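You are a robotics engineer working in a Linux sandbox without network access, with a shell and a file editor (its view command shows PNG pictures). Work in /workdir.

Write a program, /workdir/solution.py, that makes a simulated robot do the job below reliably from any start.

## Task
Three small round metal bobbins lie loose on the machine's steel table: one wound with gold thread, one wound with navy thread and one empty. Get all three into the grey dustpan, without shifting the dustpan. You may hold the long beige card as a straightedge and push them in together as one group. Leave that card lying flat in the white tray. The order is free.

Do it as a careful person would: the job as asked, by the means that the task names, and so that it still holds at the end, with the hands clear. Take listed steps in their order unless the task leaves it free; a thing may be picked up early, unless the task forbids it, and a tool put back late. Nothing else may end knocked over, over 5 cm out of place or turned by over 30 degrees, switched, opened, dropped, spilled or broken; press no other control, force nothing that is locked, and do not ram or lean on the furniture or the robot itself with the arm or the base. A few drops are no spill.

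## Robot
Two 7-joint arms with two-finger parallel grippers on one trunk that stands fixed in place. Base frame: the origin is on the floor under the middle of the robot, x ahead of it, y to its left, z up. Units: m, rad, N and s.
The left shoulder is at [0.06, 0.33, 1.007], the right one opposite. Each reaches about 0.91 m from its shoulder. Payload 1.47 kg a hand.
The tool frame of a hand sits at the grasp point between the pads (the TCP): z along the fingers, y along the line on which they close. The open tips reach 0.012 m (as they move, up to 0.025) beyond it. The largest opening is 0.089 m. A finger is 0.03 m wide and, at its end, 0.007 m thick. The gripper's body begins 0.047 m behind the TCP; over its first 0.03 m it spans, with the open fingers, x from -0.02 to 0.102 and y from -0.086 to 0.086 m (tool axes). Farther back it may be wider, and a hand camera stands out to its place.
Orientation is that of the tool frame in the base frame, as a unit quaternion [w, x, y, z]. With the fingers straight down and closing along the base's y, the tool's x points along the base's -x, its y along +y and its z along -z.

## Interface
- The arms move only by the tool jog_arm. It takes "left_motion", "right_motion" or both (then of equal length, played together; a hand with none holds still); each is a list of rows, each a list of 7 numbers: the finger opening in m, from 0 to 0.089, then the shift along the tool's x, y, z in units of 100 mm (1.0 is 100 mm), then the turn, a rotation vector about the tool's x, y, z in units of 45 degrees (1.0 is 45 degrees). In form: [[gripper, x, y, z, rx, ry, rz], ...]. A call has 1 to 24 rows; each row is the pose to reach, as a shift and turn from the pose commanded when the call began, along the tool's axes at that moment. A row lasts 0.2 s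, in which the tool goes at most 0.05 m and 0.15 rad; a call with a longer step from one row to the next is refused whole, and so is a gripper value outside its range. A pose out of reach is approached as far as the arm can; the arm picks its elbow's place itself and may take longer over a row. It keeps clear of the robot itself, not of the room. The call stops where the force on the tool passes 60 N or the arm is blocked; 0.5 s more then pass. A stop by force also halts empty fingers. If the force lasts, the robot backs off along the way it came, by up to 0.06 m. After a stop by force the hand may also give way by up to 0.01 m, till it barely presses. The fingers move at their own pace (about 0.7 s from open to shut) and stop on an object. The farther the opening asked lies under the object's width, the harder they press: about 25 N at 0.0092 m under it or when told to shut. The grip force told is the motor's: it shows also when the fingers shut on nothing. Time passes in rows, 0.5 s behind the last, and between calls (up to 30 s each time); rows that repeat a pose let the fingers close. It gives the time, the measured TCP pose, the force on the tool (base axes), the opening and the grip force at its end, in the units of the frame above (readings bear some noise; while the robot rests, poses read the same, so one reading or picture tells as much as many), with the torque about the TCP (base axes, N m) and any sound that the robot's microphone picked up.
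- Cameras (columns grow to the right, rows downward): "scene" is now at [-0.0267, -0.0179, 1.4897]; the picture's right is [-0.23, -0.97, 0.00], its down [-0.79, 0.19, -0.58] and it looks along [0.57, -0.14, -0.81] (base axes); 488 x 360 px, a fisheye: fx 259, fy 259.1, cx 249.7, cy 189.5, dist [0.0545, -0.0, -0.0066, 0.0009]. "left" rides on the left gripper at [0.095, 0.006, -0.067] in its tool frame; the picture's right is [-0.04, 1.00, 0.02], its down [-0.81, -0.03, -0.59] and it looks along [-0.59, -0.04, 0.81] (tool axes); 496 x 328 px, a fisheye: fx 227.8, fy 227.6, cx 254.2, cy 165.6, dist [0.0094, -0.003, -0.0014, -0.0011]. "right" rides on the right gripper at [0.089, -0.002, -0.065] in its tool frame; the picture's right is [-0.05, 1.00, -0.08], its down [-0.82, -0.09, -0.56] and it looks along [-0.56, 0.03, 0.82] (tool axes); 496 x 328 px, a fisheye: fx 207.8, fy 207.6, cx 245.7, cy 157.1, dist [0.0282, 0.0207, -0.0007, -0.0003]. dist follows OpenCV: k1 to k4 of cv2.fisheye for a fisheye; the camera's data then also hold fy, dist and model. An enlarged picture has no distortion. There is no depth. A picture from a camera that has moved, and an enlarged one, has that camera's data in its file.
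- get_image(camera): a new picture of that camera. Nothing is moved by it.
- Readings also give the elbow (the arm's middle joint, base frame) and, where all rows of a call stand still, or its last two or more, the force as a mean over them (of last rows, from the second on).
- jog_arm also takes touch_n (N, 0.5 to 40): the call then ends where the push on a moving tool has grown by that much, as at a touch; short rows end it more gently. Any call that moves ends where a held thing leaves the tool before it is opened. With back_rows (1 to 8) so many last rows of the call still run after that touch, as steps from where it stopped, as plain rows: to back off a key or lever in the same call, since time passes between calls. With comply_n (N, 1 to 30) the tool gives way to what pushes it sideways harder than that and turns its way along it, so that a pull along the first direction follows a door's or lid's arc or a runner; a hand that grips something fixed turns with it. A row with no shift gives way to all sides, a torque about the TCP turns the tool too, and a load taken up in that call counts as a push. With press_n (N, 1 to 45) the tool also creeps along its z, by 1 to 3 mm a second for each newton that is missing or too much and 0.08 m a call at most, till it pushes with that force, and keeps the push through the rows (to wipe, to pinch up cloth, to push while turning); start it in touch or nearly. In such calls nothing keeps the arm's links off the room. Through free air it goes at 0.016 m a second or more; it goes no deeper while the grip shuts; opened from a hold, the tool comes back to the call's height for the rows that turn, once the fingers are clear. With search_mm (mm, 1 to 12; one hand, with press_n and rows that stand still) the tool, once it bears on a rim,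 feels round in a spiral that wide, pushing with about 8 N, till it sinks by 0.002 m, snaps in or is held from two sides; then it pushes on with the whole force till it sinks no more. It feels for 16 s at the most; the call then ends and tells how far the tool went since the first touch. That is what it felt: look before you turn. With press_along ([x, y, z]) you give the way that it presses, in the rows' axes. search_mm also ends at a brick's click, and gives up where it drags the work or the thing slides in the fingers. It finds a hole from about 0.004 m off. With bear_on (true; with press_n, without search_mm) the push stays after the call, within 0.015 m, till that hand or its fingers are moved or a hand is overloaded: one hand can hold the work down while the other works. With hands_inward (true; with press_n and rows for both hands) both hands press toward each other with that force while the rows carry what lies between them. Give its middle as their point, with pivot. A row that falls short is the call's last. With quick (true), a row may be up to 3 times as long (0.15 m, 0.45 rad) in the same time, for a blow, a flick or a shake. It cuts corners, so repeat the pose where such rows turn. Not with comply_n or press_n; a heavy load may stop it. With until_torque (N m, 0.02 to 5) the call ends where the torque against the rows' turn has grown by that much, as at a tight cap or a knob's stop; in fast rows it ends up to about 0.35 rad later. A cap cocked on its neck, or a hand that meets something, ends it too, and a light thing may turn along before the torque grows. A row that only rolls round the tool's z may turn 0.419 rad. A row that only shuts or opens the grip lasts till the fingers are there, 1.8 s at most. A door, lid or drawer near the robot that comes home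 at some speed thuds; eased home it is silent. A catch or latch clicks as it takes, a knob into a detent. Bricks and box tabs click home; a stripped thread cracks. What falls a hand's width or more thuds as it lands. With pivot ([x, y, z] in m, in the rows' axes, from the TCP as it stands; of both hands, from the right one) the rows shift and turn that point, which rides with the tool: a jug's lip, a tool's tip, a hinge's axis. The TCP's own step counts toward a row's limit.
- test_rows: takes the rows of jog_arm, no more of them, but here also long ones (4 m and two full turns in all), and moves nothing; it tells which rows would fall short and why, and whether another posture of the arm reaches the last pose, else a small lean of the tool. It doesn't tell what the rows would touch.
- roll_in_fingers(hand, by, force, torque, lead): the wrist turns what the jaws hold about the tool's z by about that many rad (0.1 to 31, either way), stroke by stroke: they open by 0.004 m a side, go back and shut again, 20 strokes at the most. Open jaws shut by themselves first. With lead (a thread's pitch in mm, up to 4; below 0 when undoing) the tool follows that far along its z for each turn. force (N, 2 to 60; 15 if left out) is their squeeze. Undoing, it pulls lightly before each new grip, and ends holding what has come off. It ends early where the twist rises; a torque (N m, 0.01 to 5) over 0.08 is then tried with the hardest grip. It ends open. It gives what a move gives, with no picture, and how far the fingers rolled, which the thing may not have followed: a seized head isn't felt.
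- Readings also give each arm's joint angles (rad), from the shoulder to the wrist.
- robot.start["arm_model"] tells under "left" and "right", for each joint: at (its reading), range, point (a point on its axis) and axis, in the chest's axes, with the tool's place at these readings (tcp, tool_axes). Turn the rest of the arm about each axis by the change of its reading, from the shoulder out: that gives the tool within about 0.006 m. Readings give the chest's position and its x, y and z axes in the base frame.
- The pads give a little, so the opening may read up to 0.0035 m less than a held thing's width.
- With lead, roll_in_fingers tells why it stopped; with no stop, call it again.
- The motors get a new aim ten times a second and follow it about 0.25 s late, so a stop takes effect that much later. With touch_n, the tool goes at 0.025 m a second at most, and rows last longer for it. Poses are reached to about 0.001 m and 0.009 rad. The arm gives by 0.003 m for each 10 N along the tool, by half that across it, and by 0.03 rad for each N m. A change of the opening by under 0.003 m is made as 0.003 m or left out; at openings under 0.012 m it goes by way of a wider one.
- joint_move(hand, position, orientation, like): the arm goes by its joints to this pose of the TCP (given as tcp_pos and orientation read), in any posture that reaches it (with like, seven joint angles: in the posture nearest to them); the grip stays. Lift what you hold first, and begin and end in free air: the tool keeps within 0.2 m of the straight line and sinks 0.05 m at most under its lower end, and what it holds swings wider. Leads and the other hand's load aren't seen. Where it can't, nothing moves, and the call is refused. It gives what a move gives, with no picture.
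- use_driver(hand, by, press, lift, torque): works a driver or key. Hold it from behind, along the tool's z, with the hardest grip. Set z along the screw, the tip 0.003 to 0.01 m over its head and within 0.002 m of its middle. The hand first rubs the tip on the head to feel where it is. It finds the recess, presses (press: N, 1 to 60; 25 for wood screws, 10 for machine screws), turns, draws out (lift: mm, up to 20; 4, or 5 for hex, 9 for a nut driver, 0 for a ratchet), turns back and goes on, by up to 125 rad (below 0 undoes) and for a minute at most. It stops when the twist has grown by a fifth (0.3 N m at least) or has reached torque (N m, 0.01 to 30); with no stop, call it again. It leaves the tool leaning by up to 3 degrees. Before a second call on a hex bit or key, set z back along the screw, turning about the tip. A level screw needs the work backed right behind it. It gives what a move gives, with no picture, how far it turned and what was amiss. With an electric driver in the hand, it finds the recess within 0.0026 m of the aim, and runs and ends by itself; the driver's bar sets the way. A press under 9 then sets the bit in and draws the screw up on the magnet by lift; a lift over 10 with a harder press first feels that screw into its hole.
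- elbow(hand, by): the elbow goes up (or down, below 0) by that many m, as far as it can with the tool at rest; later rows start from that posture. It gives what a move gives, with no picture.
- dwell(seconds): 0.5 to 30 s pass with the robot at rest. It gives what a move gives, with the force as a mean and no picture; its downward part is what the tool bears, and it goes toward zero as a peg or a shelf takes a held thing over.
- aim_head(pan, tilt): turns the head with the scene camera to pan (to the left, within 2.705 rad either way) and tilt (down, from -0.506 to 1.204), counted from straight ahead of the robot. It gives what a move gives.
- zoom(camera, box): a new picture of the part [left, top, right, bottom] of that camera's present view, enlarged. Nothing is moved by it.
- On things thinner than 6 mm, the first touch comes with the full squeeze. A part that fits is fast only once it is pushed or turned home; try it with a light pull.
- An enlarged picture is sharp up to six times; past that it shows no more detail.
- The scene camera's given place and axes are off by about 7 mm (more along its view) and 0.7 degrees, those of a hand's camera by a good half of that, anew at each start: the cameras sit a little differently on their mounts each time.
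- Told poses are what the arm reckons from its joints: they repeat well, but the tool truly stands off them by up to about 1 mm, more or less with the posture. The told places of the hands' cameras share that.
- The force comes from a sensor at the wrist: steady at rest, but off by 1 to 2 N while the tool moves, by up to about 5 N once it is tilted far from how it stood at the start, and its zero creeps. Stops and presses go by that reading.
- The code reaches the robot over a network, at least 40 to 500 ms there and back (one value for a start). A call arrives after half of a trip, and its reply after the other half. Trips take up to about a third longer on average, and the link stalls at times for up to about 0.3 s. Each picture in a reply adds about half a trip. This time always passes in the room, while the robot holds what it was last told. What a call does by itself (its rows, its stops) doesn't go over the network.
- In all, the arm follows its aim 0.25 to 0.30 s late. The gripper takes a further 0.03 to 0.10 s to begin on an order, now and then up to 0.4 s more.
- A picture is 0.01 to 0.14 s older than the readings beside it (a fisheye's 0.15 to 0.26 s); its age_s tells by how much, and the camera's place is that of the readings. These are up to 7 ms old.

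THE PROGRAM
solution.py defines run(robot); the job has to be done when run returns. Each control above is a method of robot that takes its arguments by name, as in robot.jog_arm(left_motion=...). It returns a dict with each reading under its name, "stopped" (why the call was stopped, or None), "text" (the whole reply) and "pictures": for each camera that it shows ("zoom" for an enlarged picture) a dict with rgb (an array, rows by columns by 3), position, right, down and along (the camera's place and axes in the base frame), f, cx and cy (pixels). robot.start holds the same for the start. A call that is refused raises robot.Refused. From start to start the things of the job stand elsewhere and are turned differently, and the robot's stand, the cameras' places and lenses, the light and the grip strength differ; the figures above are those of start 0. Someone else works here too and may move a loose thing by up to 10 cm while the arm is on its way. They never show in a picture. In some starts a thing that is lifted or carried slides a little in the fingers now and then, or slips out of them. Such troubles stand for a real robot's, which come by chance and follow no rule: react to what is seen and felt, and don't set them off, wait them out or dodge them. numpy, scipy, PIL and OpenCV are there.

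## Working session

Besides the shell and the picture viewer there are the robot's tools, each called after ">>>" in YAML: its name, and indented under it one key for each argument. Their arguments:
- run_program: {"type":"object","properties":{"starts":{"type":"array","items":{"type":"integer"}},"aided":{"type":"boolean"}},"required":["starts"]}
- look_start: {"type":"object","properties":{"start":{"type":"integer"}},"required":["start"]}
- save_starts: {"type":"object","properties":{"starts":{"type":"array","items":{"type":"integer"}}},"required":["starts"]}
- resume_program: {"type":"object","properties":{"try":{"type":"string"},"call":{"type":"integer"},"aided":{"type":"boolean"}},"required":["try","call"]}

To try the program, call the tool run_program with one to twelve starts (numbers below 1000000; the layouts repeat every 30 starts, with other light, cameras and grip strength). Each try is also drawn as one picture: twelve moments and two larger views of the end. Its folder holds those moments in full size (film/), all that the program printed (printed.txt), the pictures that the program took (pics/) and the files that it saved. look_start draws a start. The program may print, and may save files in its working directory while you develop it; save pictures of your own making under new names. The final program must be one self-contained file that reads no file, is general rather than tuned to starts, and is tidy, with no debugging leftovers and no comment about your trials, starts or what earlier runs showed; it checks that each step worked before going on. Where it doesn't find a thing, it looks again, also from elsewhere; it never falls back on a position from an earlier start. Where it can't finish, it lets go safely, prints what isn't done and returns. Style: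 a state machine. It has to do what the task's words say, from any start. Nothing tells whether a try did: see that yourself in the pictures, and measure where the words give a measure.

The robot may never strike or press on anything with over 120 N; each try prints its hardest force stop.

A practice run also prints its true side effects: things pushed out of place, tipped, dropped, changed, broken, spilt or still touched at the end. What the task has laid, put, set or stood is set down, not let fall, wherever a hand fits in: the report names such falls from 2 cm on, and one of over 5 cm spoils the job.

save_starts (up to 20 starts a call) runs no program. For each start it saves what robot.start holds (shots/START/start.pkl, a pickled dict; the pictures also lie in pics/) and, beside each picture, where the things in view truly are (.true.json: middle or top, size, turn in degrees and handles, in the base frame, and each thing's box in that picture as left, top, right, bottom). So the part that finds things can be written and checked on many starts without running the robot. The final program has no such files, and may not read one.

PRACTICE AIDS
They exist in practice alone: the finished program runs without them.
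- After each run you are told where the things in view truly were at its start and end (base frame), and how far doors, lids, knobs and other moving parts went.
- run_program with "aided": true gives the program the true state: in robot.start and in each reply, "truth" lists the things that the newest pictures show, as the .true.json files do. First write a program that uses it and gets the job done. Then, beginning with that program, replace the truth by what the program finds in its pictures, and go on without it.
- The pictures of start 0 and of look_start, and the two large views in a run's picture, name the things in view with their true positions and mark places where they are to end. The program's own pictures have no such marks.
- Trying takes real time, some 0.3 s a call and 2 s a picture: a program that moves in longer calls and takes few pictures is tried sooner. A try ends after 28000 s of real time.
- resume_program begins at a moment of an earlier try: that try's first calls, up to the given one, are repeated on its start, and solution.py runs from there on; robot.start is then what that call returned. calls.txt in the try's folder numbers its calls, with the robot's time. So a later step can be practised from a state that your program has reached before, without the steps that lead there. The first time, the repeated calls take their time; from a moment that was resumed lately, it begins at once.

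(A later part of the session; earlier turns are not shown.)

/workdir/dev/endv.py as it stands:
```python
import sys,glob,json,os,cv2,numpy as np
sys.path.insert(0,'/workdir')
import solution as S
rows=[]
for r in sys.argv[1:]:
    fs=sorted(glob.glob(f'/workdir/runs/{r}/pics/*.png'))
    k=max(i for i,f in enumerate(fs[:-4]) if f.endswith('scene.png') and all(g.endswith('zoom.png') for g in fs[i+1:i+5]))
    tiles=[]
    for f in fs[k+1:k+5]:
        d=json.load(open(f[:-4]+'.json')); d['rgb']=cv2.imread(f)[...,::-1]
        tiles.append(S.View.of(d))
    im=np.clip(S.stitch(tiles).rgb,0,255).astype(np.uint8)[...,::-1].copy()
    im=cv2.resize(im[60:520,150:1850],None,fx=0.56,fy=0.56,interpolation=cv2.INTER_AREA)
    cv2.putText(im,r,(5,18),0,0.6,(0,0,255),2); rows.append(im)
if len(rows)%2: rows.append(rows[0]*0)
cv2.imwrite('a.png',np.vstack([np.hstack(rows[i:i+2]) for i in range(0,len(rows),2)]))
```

View /workdir/dev/a.png

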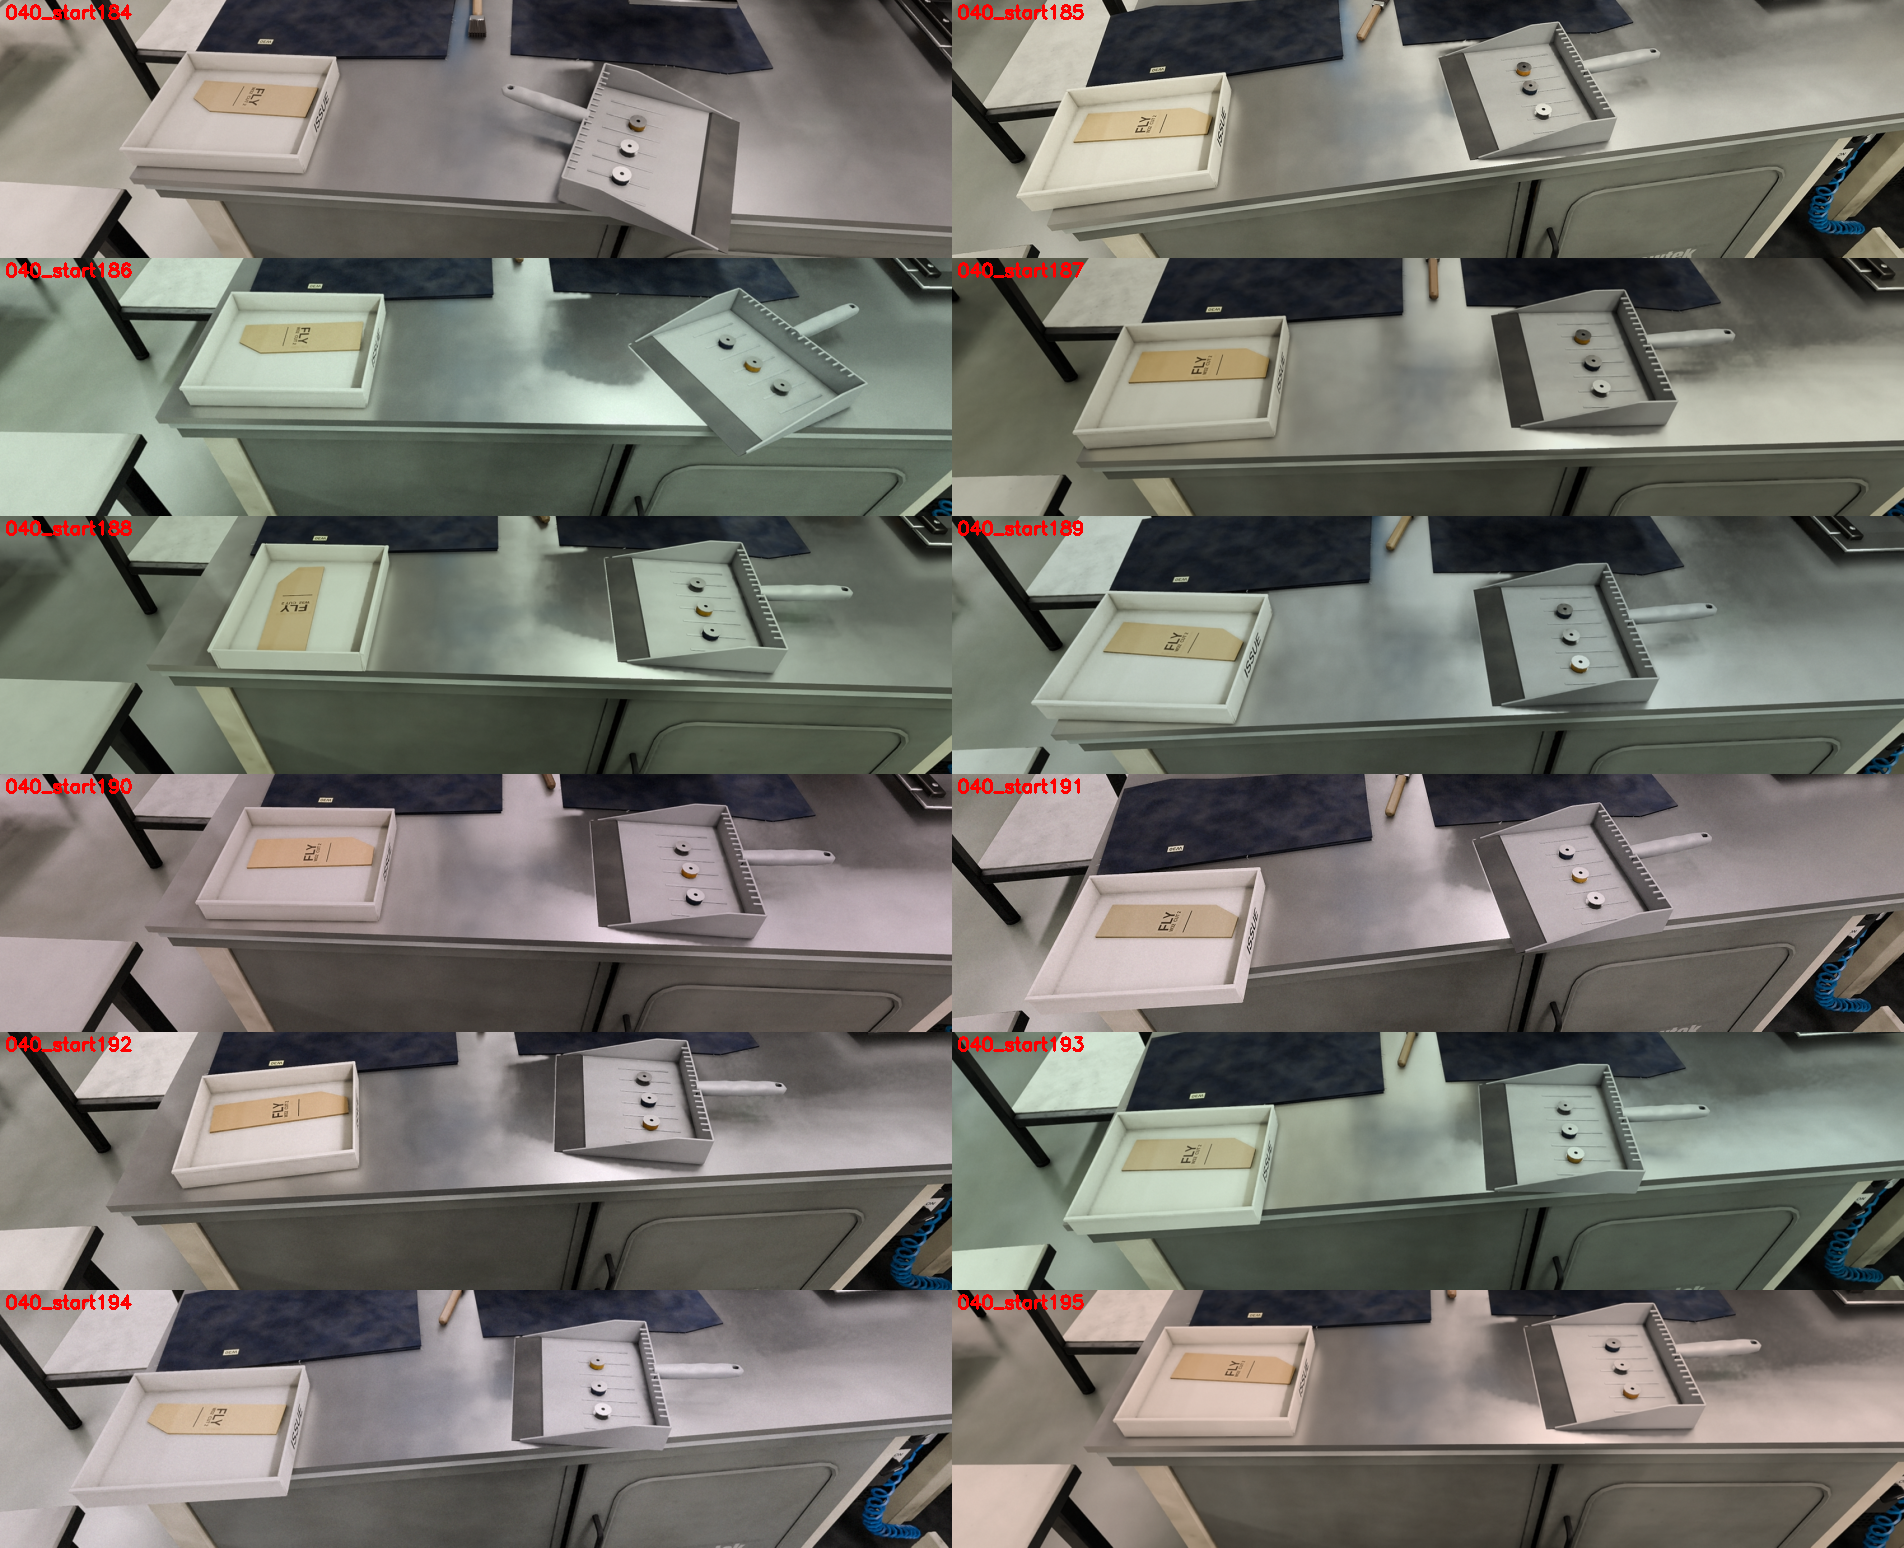

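>>> run_program:
  starts: [196,197,198,199,200,201]

```text
start 196: the program ran to its end; ended at 282 s after 139 calls; force stops 0; side effects: none; picture: runs/041_start196/film.png
truly, at the start (base frame, m): full gold bobbin middle [0.495, -0.145, 0.929], turned -17.0 degrees; dustpan top [0.587, -0.49, 0.929], turned -88.0 degrees; empty bobbin middle [0.536, -0.187, 0.929], turned -39.0 degrees; full navy bobbin middle [0.601, 0.14, 0.929], turned 171.0 degrees; fly pattern middle [0.508, 0.011, 0.925], turned 180.0 degrees; issue tray top [0.519, 0.289, 0.927], turned -175.0 degrees; issue tray middle [0.519, 0.289, 0.942], turned -175.0 degrees
truly, at the end (base frame, m): full gold bobbin middle [0.647, -0.487, 0.933], turned -17.0 degrees; dustpan top [0.587, -0.49, 0.929], turned -89.0 degrees; empty bobbin middle [0.536, -0.488, 0.933], turned -39.0 degrees; full navy bobbin middle [0.595, -0.486, 0.933], turned 170.0 degrees; fly pattern middle [0.555, 0.291, 0.928], turned -172.0 degrees; issue tray top [0.519, 0.289, 0.927], turned -175.0 degrees; dustpan middle [0.586, -0.452, 0.955], turned -89.0 degrees
truly, parts that move: second pocket setter folder slides from 0 (shut) to 100 (open) mm: -0 at the start, -0 to -0 on the way, -0 at the end; second pocket setter start button slides from 0 (shut) to 5 (open) mm: -0 at the start, -0 to -0 on the way, -0 at the end; second pocket setter emergency stop slides from 0 (shut) to 13 (open) mm: 0 at the start, 0 to 0 on the way, 0 at the end; second pocket setter cupboard door turns from 0 (shut) to 100 (open) degrees: 0 at the start, 0 to 0 on the way, 0 at the end
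Done: the three bobbins are in the dustpan and the card lies flat in the tray.

start 197: the program ran to its end; ended at 271 s after 132 calls; force stops 0; side effects: none; picture: runs/041_start197/film.png
truly, at the start (base frame, m): full gold bobbin middle [0.535, 0.077, 0.927], turned 53.0 degrees; dustpan top [0.543, -0.365, 0.926], turned 105.0 degrees; empty bobbin middle [0.485, -0.085, 0.927], turned 107.0 degrees; full navy bobbin middle [0.545, -0.11, 0.927], turned 68.0 degrees; fly pattern middle [0.532, -0.029, 0.923], turned 101.0 degrees; issue tray top [0.465, 0.297, 0.925], turned -161.0 degrees; issue tray middle [0.465, 0.297, 0.941], turned -161.0 degrees; dustpan middle [0.553, -0.401, 0.953], turned 105.0 degrees
truly, at the end (base frame, m): full gold bobbin middle [0.551, -0.375, 0.93], turned 61.0 degrees; dustpan top [0.543, -0.365, 0.926], turned 105.0 degrees; empty bobbin middle [0.497, -0.39, 0.93], turned 111.0 degrees; full navy bobbin middle [0.6, -0.361, 0.93], turned 68.0 degrees; fly pattern middle [0.501, 0.31, 0.926], turned -156.0 degrees; issue tray top [0.465, 0.297, 0.925], turned -161.0 degrees; issue tray middle [0.465, 0.297, 0.941], turned -161.0 degrees; dustpan middle [0.553, -0.401, 0.953], turned 105.0 degrees
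truly, parts that move: second pocket setter folder slides from 0 (shut) to 100 (open) mm: -0 at the start, -0 to -0 on the way, -0 at the end; second pocket setter start button slides from 0 (shut) to 5 (open) mm: -0 at the start, -0 to -0 on the way, -0 at the end; second pocket setter emergency stop slides from 0 (shut) to 13 (open) mm: 0 at the start, 0 to 0 on the way, 0 at the end; second pocket setter cupboard door turns from 0 (shut) to 100 (open) degrees: 0 at the start, 0 to 0 on the way, 0 at the end
Done: the three bobbins are in the dustpan and the card lies flat in the tray.

start 198: the program ran to its end; ended at 348 s after 156 calls; force stops 0; side effects: none; picture: runs/041_start198/film.png
truly, at the start (base frame, m): full gold bobbin middle [0.526, -0.18, 0.929], turned 0.0 degrees; dustpan top [0.483, -0.389, 0.929], turned 83.0 degrees; empty bobbin middle [0.438, -0.204, 0.929], turned -94.0 degrees; full navy bobbin middle [0.575, -0.183, 0.929], turned -21.0 degrees; fly pattern middle [0.517, -0.083, 0.925], turned -90.0 degrees; issue tray top [0.529, 0.202, 0.927], turned 1.0 degrees; dustpan middle [0.478, -0.427, 0.956], turned 83.0 degrees; issue tray middle [0.529, 0.202, 0.943], turned 1.0 degrees
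truly, at the end (base frame, m): full gold bobbin middle [0.425, -0.385, 0.933], turned -40.0 degrees; dustpan top [0.483, -0.389, 0.929], turned 83.0 degrees; empty bobbin middle [0.532, -0.397, 0.933], turned -93.0 degrees; full navy bobbin middle [0.481, -0.391, 0.933], turned -21.0 degrees; fly pattern middle [0.567, 0.205, 0.928], turned 4.0 degrees; issue tray top [0.529, 0.202, 0.927], turned 1.0 degrees; dustpan middle [0.478, -0.427, 0.956], turned 83.0 degrees
truly, parts that move: second pocket setter folder slides from 0 (shut) to 100 (open) mm: -0 at the start, -0 to -0 on the way, -0 at the end; second pocket setter start button slides from 0 (shut) to 5 (open) mm: -0 at the start, -0 to -0 on the way, -0 at the end
Done: the three bobbins are in the dustpan and the card lies flat in the tray.

start 199: the program ran to its end; ended at 298 s after 149 calls; force stops 0; side effects: none; picture: runs/041_start199/film.png
truly, at the start (base frame, m): full gold bobbin middle [0.569, 0.145, 0.924], turned 65.0 degrees; dustpan top [0.55, -0.255, 0.923], turned 95.0 degrees; empty bobbin middle [0.538, 0.09, 0.924], turned -155.0 degrees; full navy bobbin middle [0.501, 0.139, 0.924], turned -138.0 degrees; fly pattern middle [0.453, 0.064, 0.92], turned 7.0 degrees; issue tray top [0.464, 0.339, 0.921], turned 3.0 degrees; issue tray middle [0.464, 0.339, 0.937], turned 3.0 degrees; dustpan middle [0.553, -0.293, 0.95], turned 95.0 degrees
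truly, at the end (base frame, m): full gold bobbin middle [0.55, -0.254, 0.927], turned 64.0 degrees; dustpan top [0.55, -0.255, 0.923], turned 95.0 degrees; empty bobbin middle [0.604, -0.249, 0.927], turned -155.0 degrees; full navy bobbin middle [0.496, -0.262, 0.927], turned -178.0 degrees; fly pattern middle [0.501, 0.342, 0.923], turned 0.0 degrees; issue tray top [0.464, 0.339, 0.921], turned 3.0 degrees; issue tray middle [0.464, 0.339, 0.937], turned 3.0 degrees
truly, parts that move: second pocket setter folder slides from 0 (shut) to 100 (open) mm: -0 at the start, -0 to -0 on the way, -0 at the end; second pocket setter start button slides from 0 (shut) to 5 (open) mm: -0 at the start, -0 to -0 on the way, -0 at the end
Done: the three bobbins are in the dustpan and the card lies flat in the tray.

start 200: the program ran to its end; ended at 298 s after 149 calls; force stops 0; side effects: none; picture: runs/041_start200/film.png
truly, at the start (base frame, m): full gold bobbin middle [0.592, 0.061, 0.918], turned 33.0 degrees; dustpan top [0.58, -0.274, 0.917], turned 79.0 degrees; empty bobbin middle [0.498, -0.067, 0.918], turned -171.0 degrees; full navy bobbin middle [0.568, -0.04, 0.918], turned -150.0 degrees; fly pattern middle [0.529, 0.063, 0.914], turned -4.0 degrees; issue tray top [0.574, 0.299, 0.915], turned 78.0 degrees; dustpan middle [0.573, -0.311, 0.944], turned 79.0 degrees; issue tray middle [0.574, 0.299, 0.931], turned 78.0 degrees
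truly, at the end (base frame, m): full gold bobbin middle [0.584, -0.281, 0.921], turned 33.0 degrees; dustpan top [0.58, -0.274, 0.917], turned 79.0 degrees; empty bobbin middle [0.636, -0.291, 0.921], turned -170.0 degrees; full navy bobbin middle [0.528, -0.27, 0.921], turned -153.0 degrees; fly pattern middle [0.58, 0.334, 0.917], turned 76.0 degrees; issue tray top [0.574, 0.299, 0.915], turned 78.0 degrees
truly, parts that move: second pocket setter folder slides from 0 (shut) to 100 (open) mm: -0 at the start, -0 to -0 on the way, -0 at the end; second pocket setter start button slides from 0 (shut) to 5 (open) mm: -0 at the start, -0 to -0 on the way, -0 at the end
Done: the three bobbins are in the dustpan and the card lies flat in the tray.

start 201: the program ran to its end; ended at 286 s after 152 calls; force stops 0; side effects: none; picture: runs/041_start201/film.png
truly, at the start (base frame, m): full gold bobbin middle [0.561, 0.107, 0.923], turned 136.0 degrees; dustpan top [0.544, -0.293, 0.922], turned 79.0 degrees; empty bobbin middle [0.458, 0.113, 0.923], turned 75.0 degrees; full navy bobbin middle [0.667, -0.103, 0.923], turned 78.0 degrees; fly pattern middle [0.499, -0.024, 0.919], turned -158.0 degrees; issue tray top [0.535, 0.275, 0.921], turned 2.0 degrees; dustpan middle [0.537, -0.33, 0.949], turned 79.0 degrees; issue tray middle [0.535, 0.275, 0.936], turned 2.0 degrees
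truly, at the end (base frame, m): full gold bobbin middle [0.492, -0.282, 0.927], turned 139.0 degrees; dustpan top [0.544, -0.293, 0.922], turned 79.0 degrees; empty bobbin middle [0.544, -0.292, 0.927], turned 75.0 degrees; full navy bobbin middle [0.601, -0.31, 0.927], turned 37.0 degrees; fly pattern middle [0.573, 0.277, 0.922], turned 179.0 degrees; issue tray top [0.535, 0.275, 0.921], turned 2.0 degrees
truly, parts that move: second pocket setter folder slides from 0 (shut) to 100 (open) mm: -0 at the start, -0 to -0 on the way, -0 at the end; second pocket setter start button slides from 0 (shut) to 5 (open) mm: -0 at the start, -0 to -0 on the way, -0 at the end; second pocket setter emergency stop slides from 0 (shut) to 13 (open) mm: 0 at the start, 0 to 0 on the way, 0 at the end
Done: the three bobbins are in the dustpan and the card lies flat in the tray.
```

```bash
cd /workdir/dev; export OMP_NUM_THREADS=1; python3 endv.py $(for s in $(seq 196 201); do echo 041_start$s; done); rm -rf /workdir/__pycache__; cat ../runs/039_*/printed.txt ../runs/04[01]_*/printed.txt | sort | uniq -c
```

```text
     30 Done: the three bobbins are in the dustpan and the card lies flat in the tray.
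      1 LAY_CARD: stopped in row 11 (left hand): the held thing left the tool; the commanded pose is now the measured one
```

View /workdir/dev/a.png

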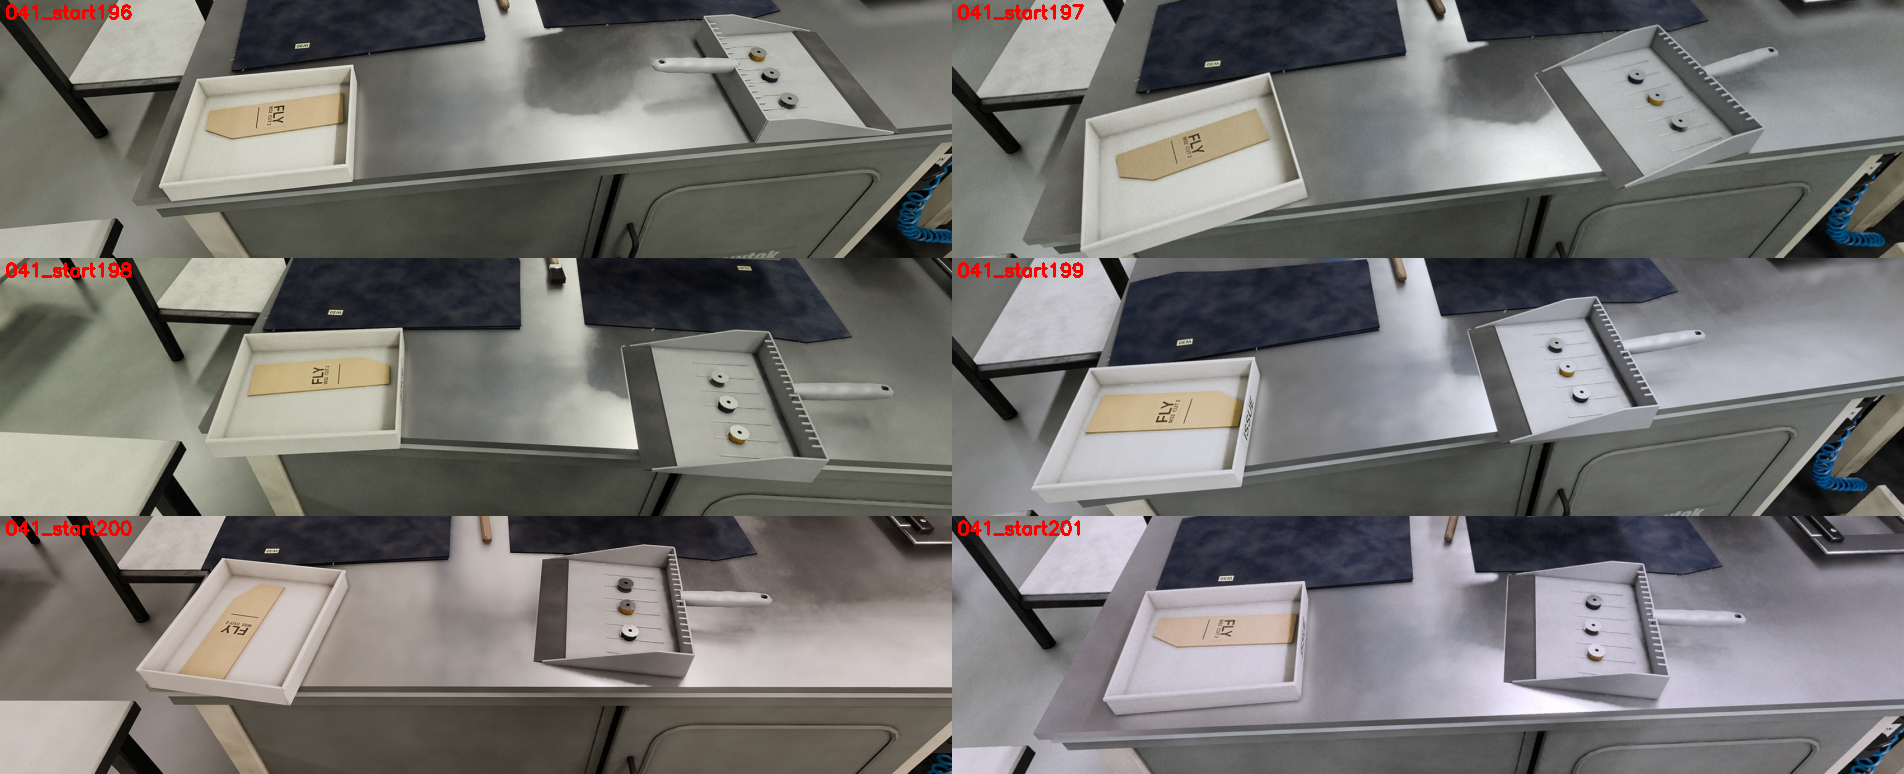

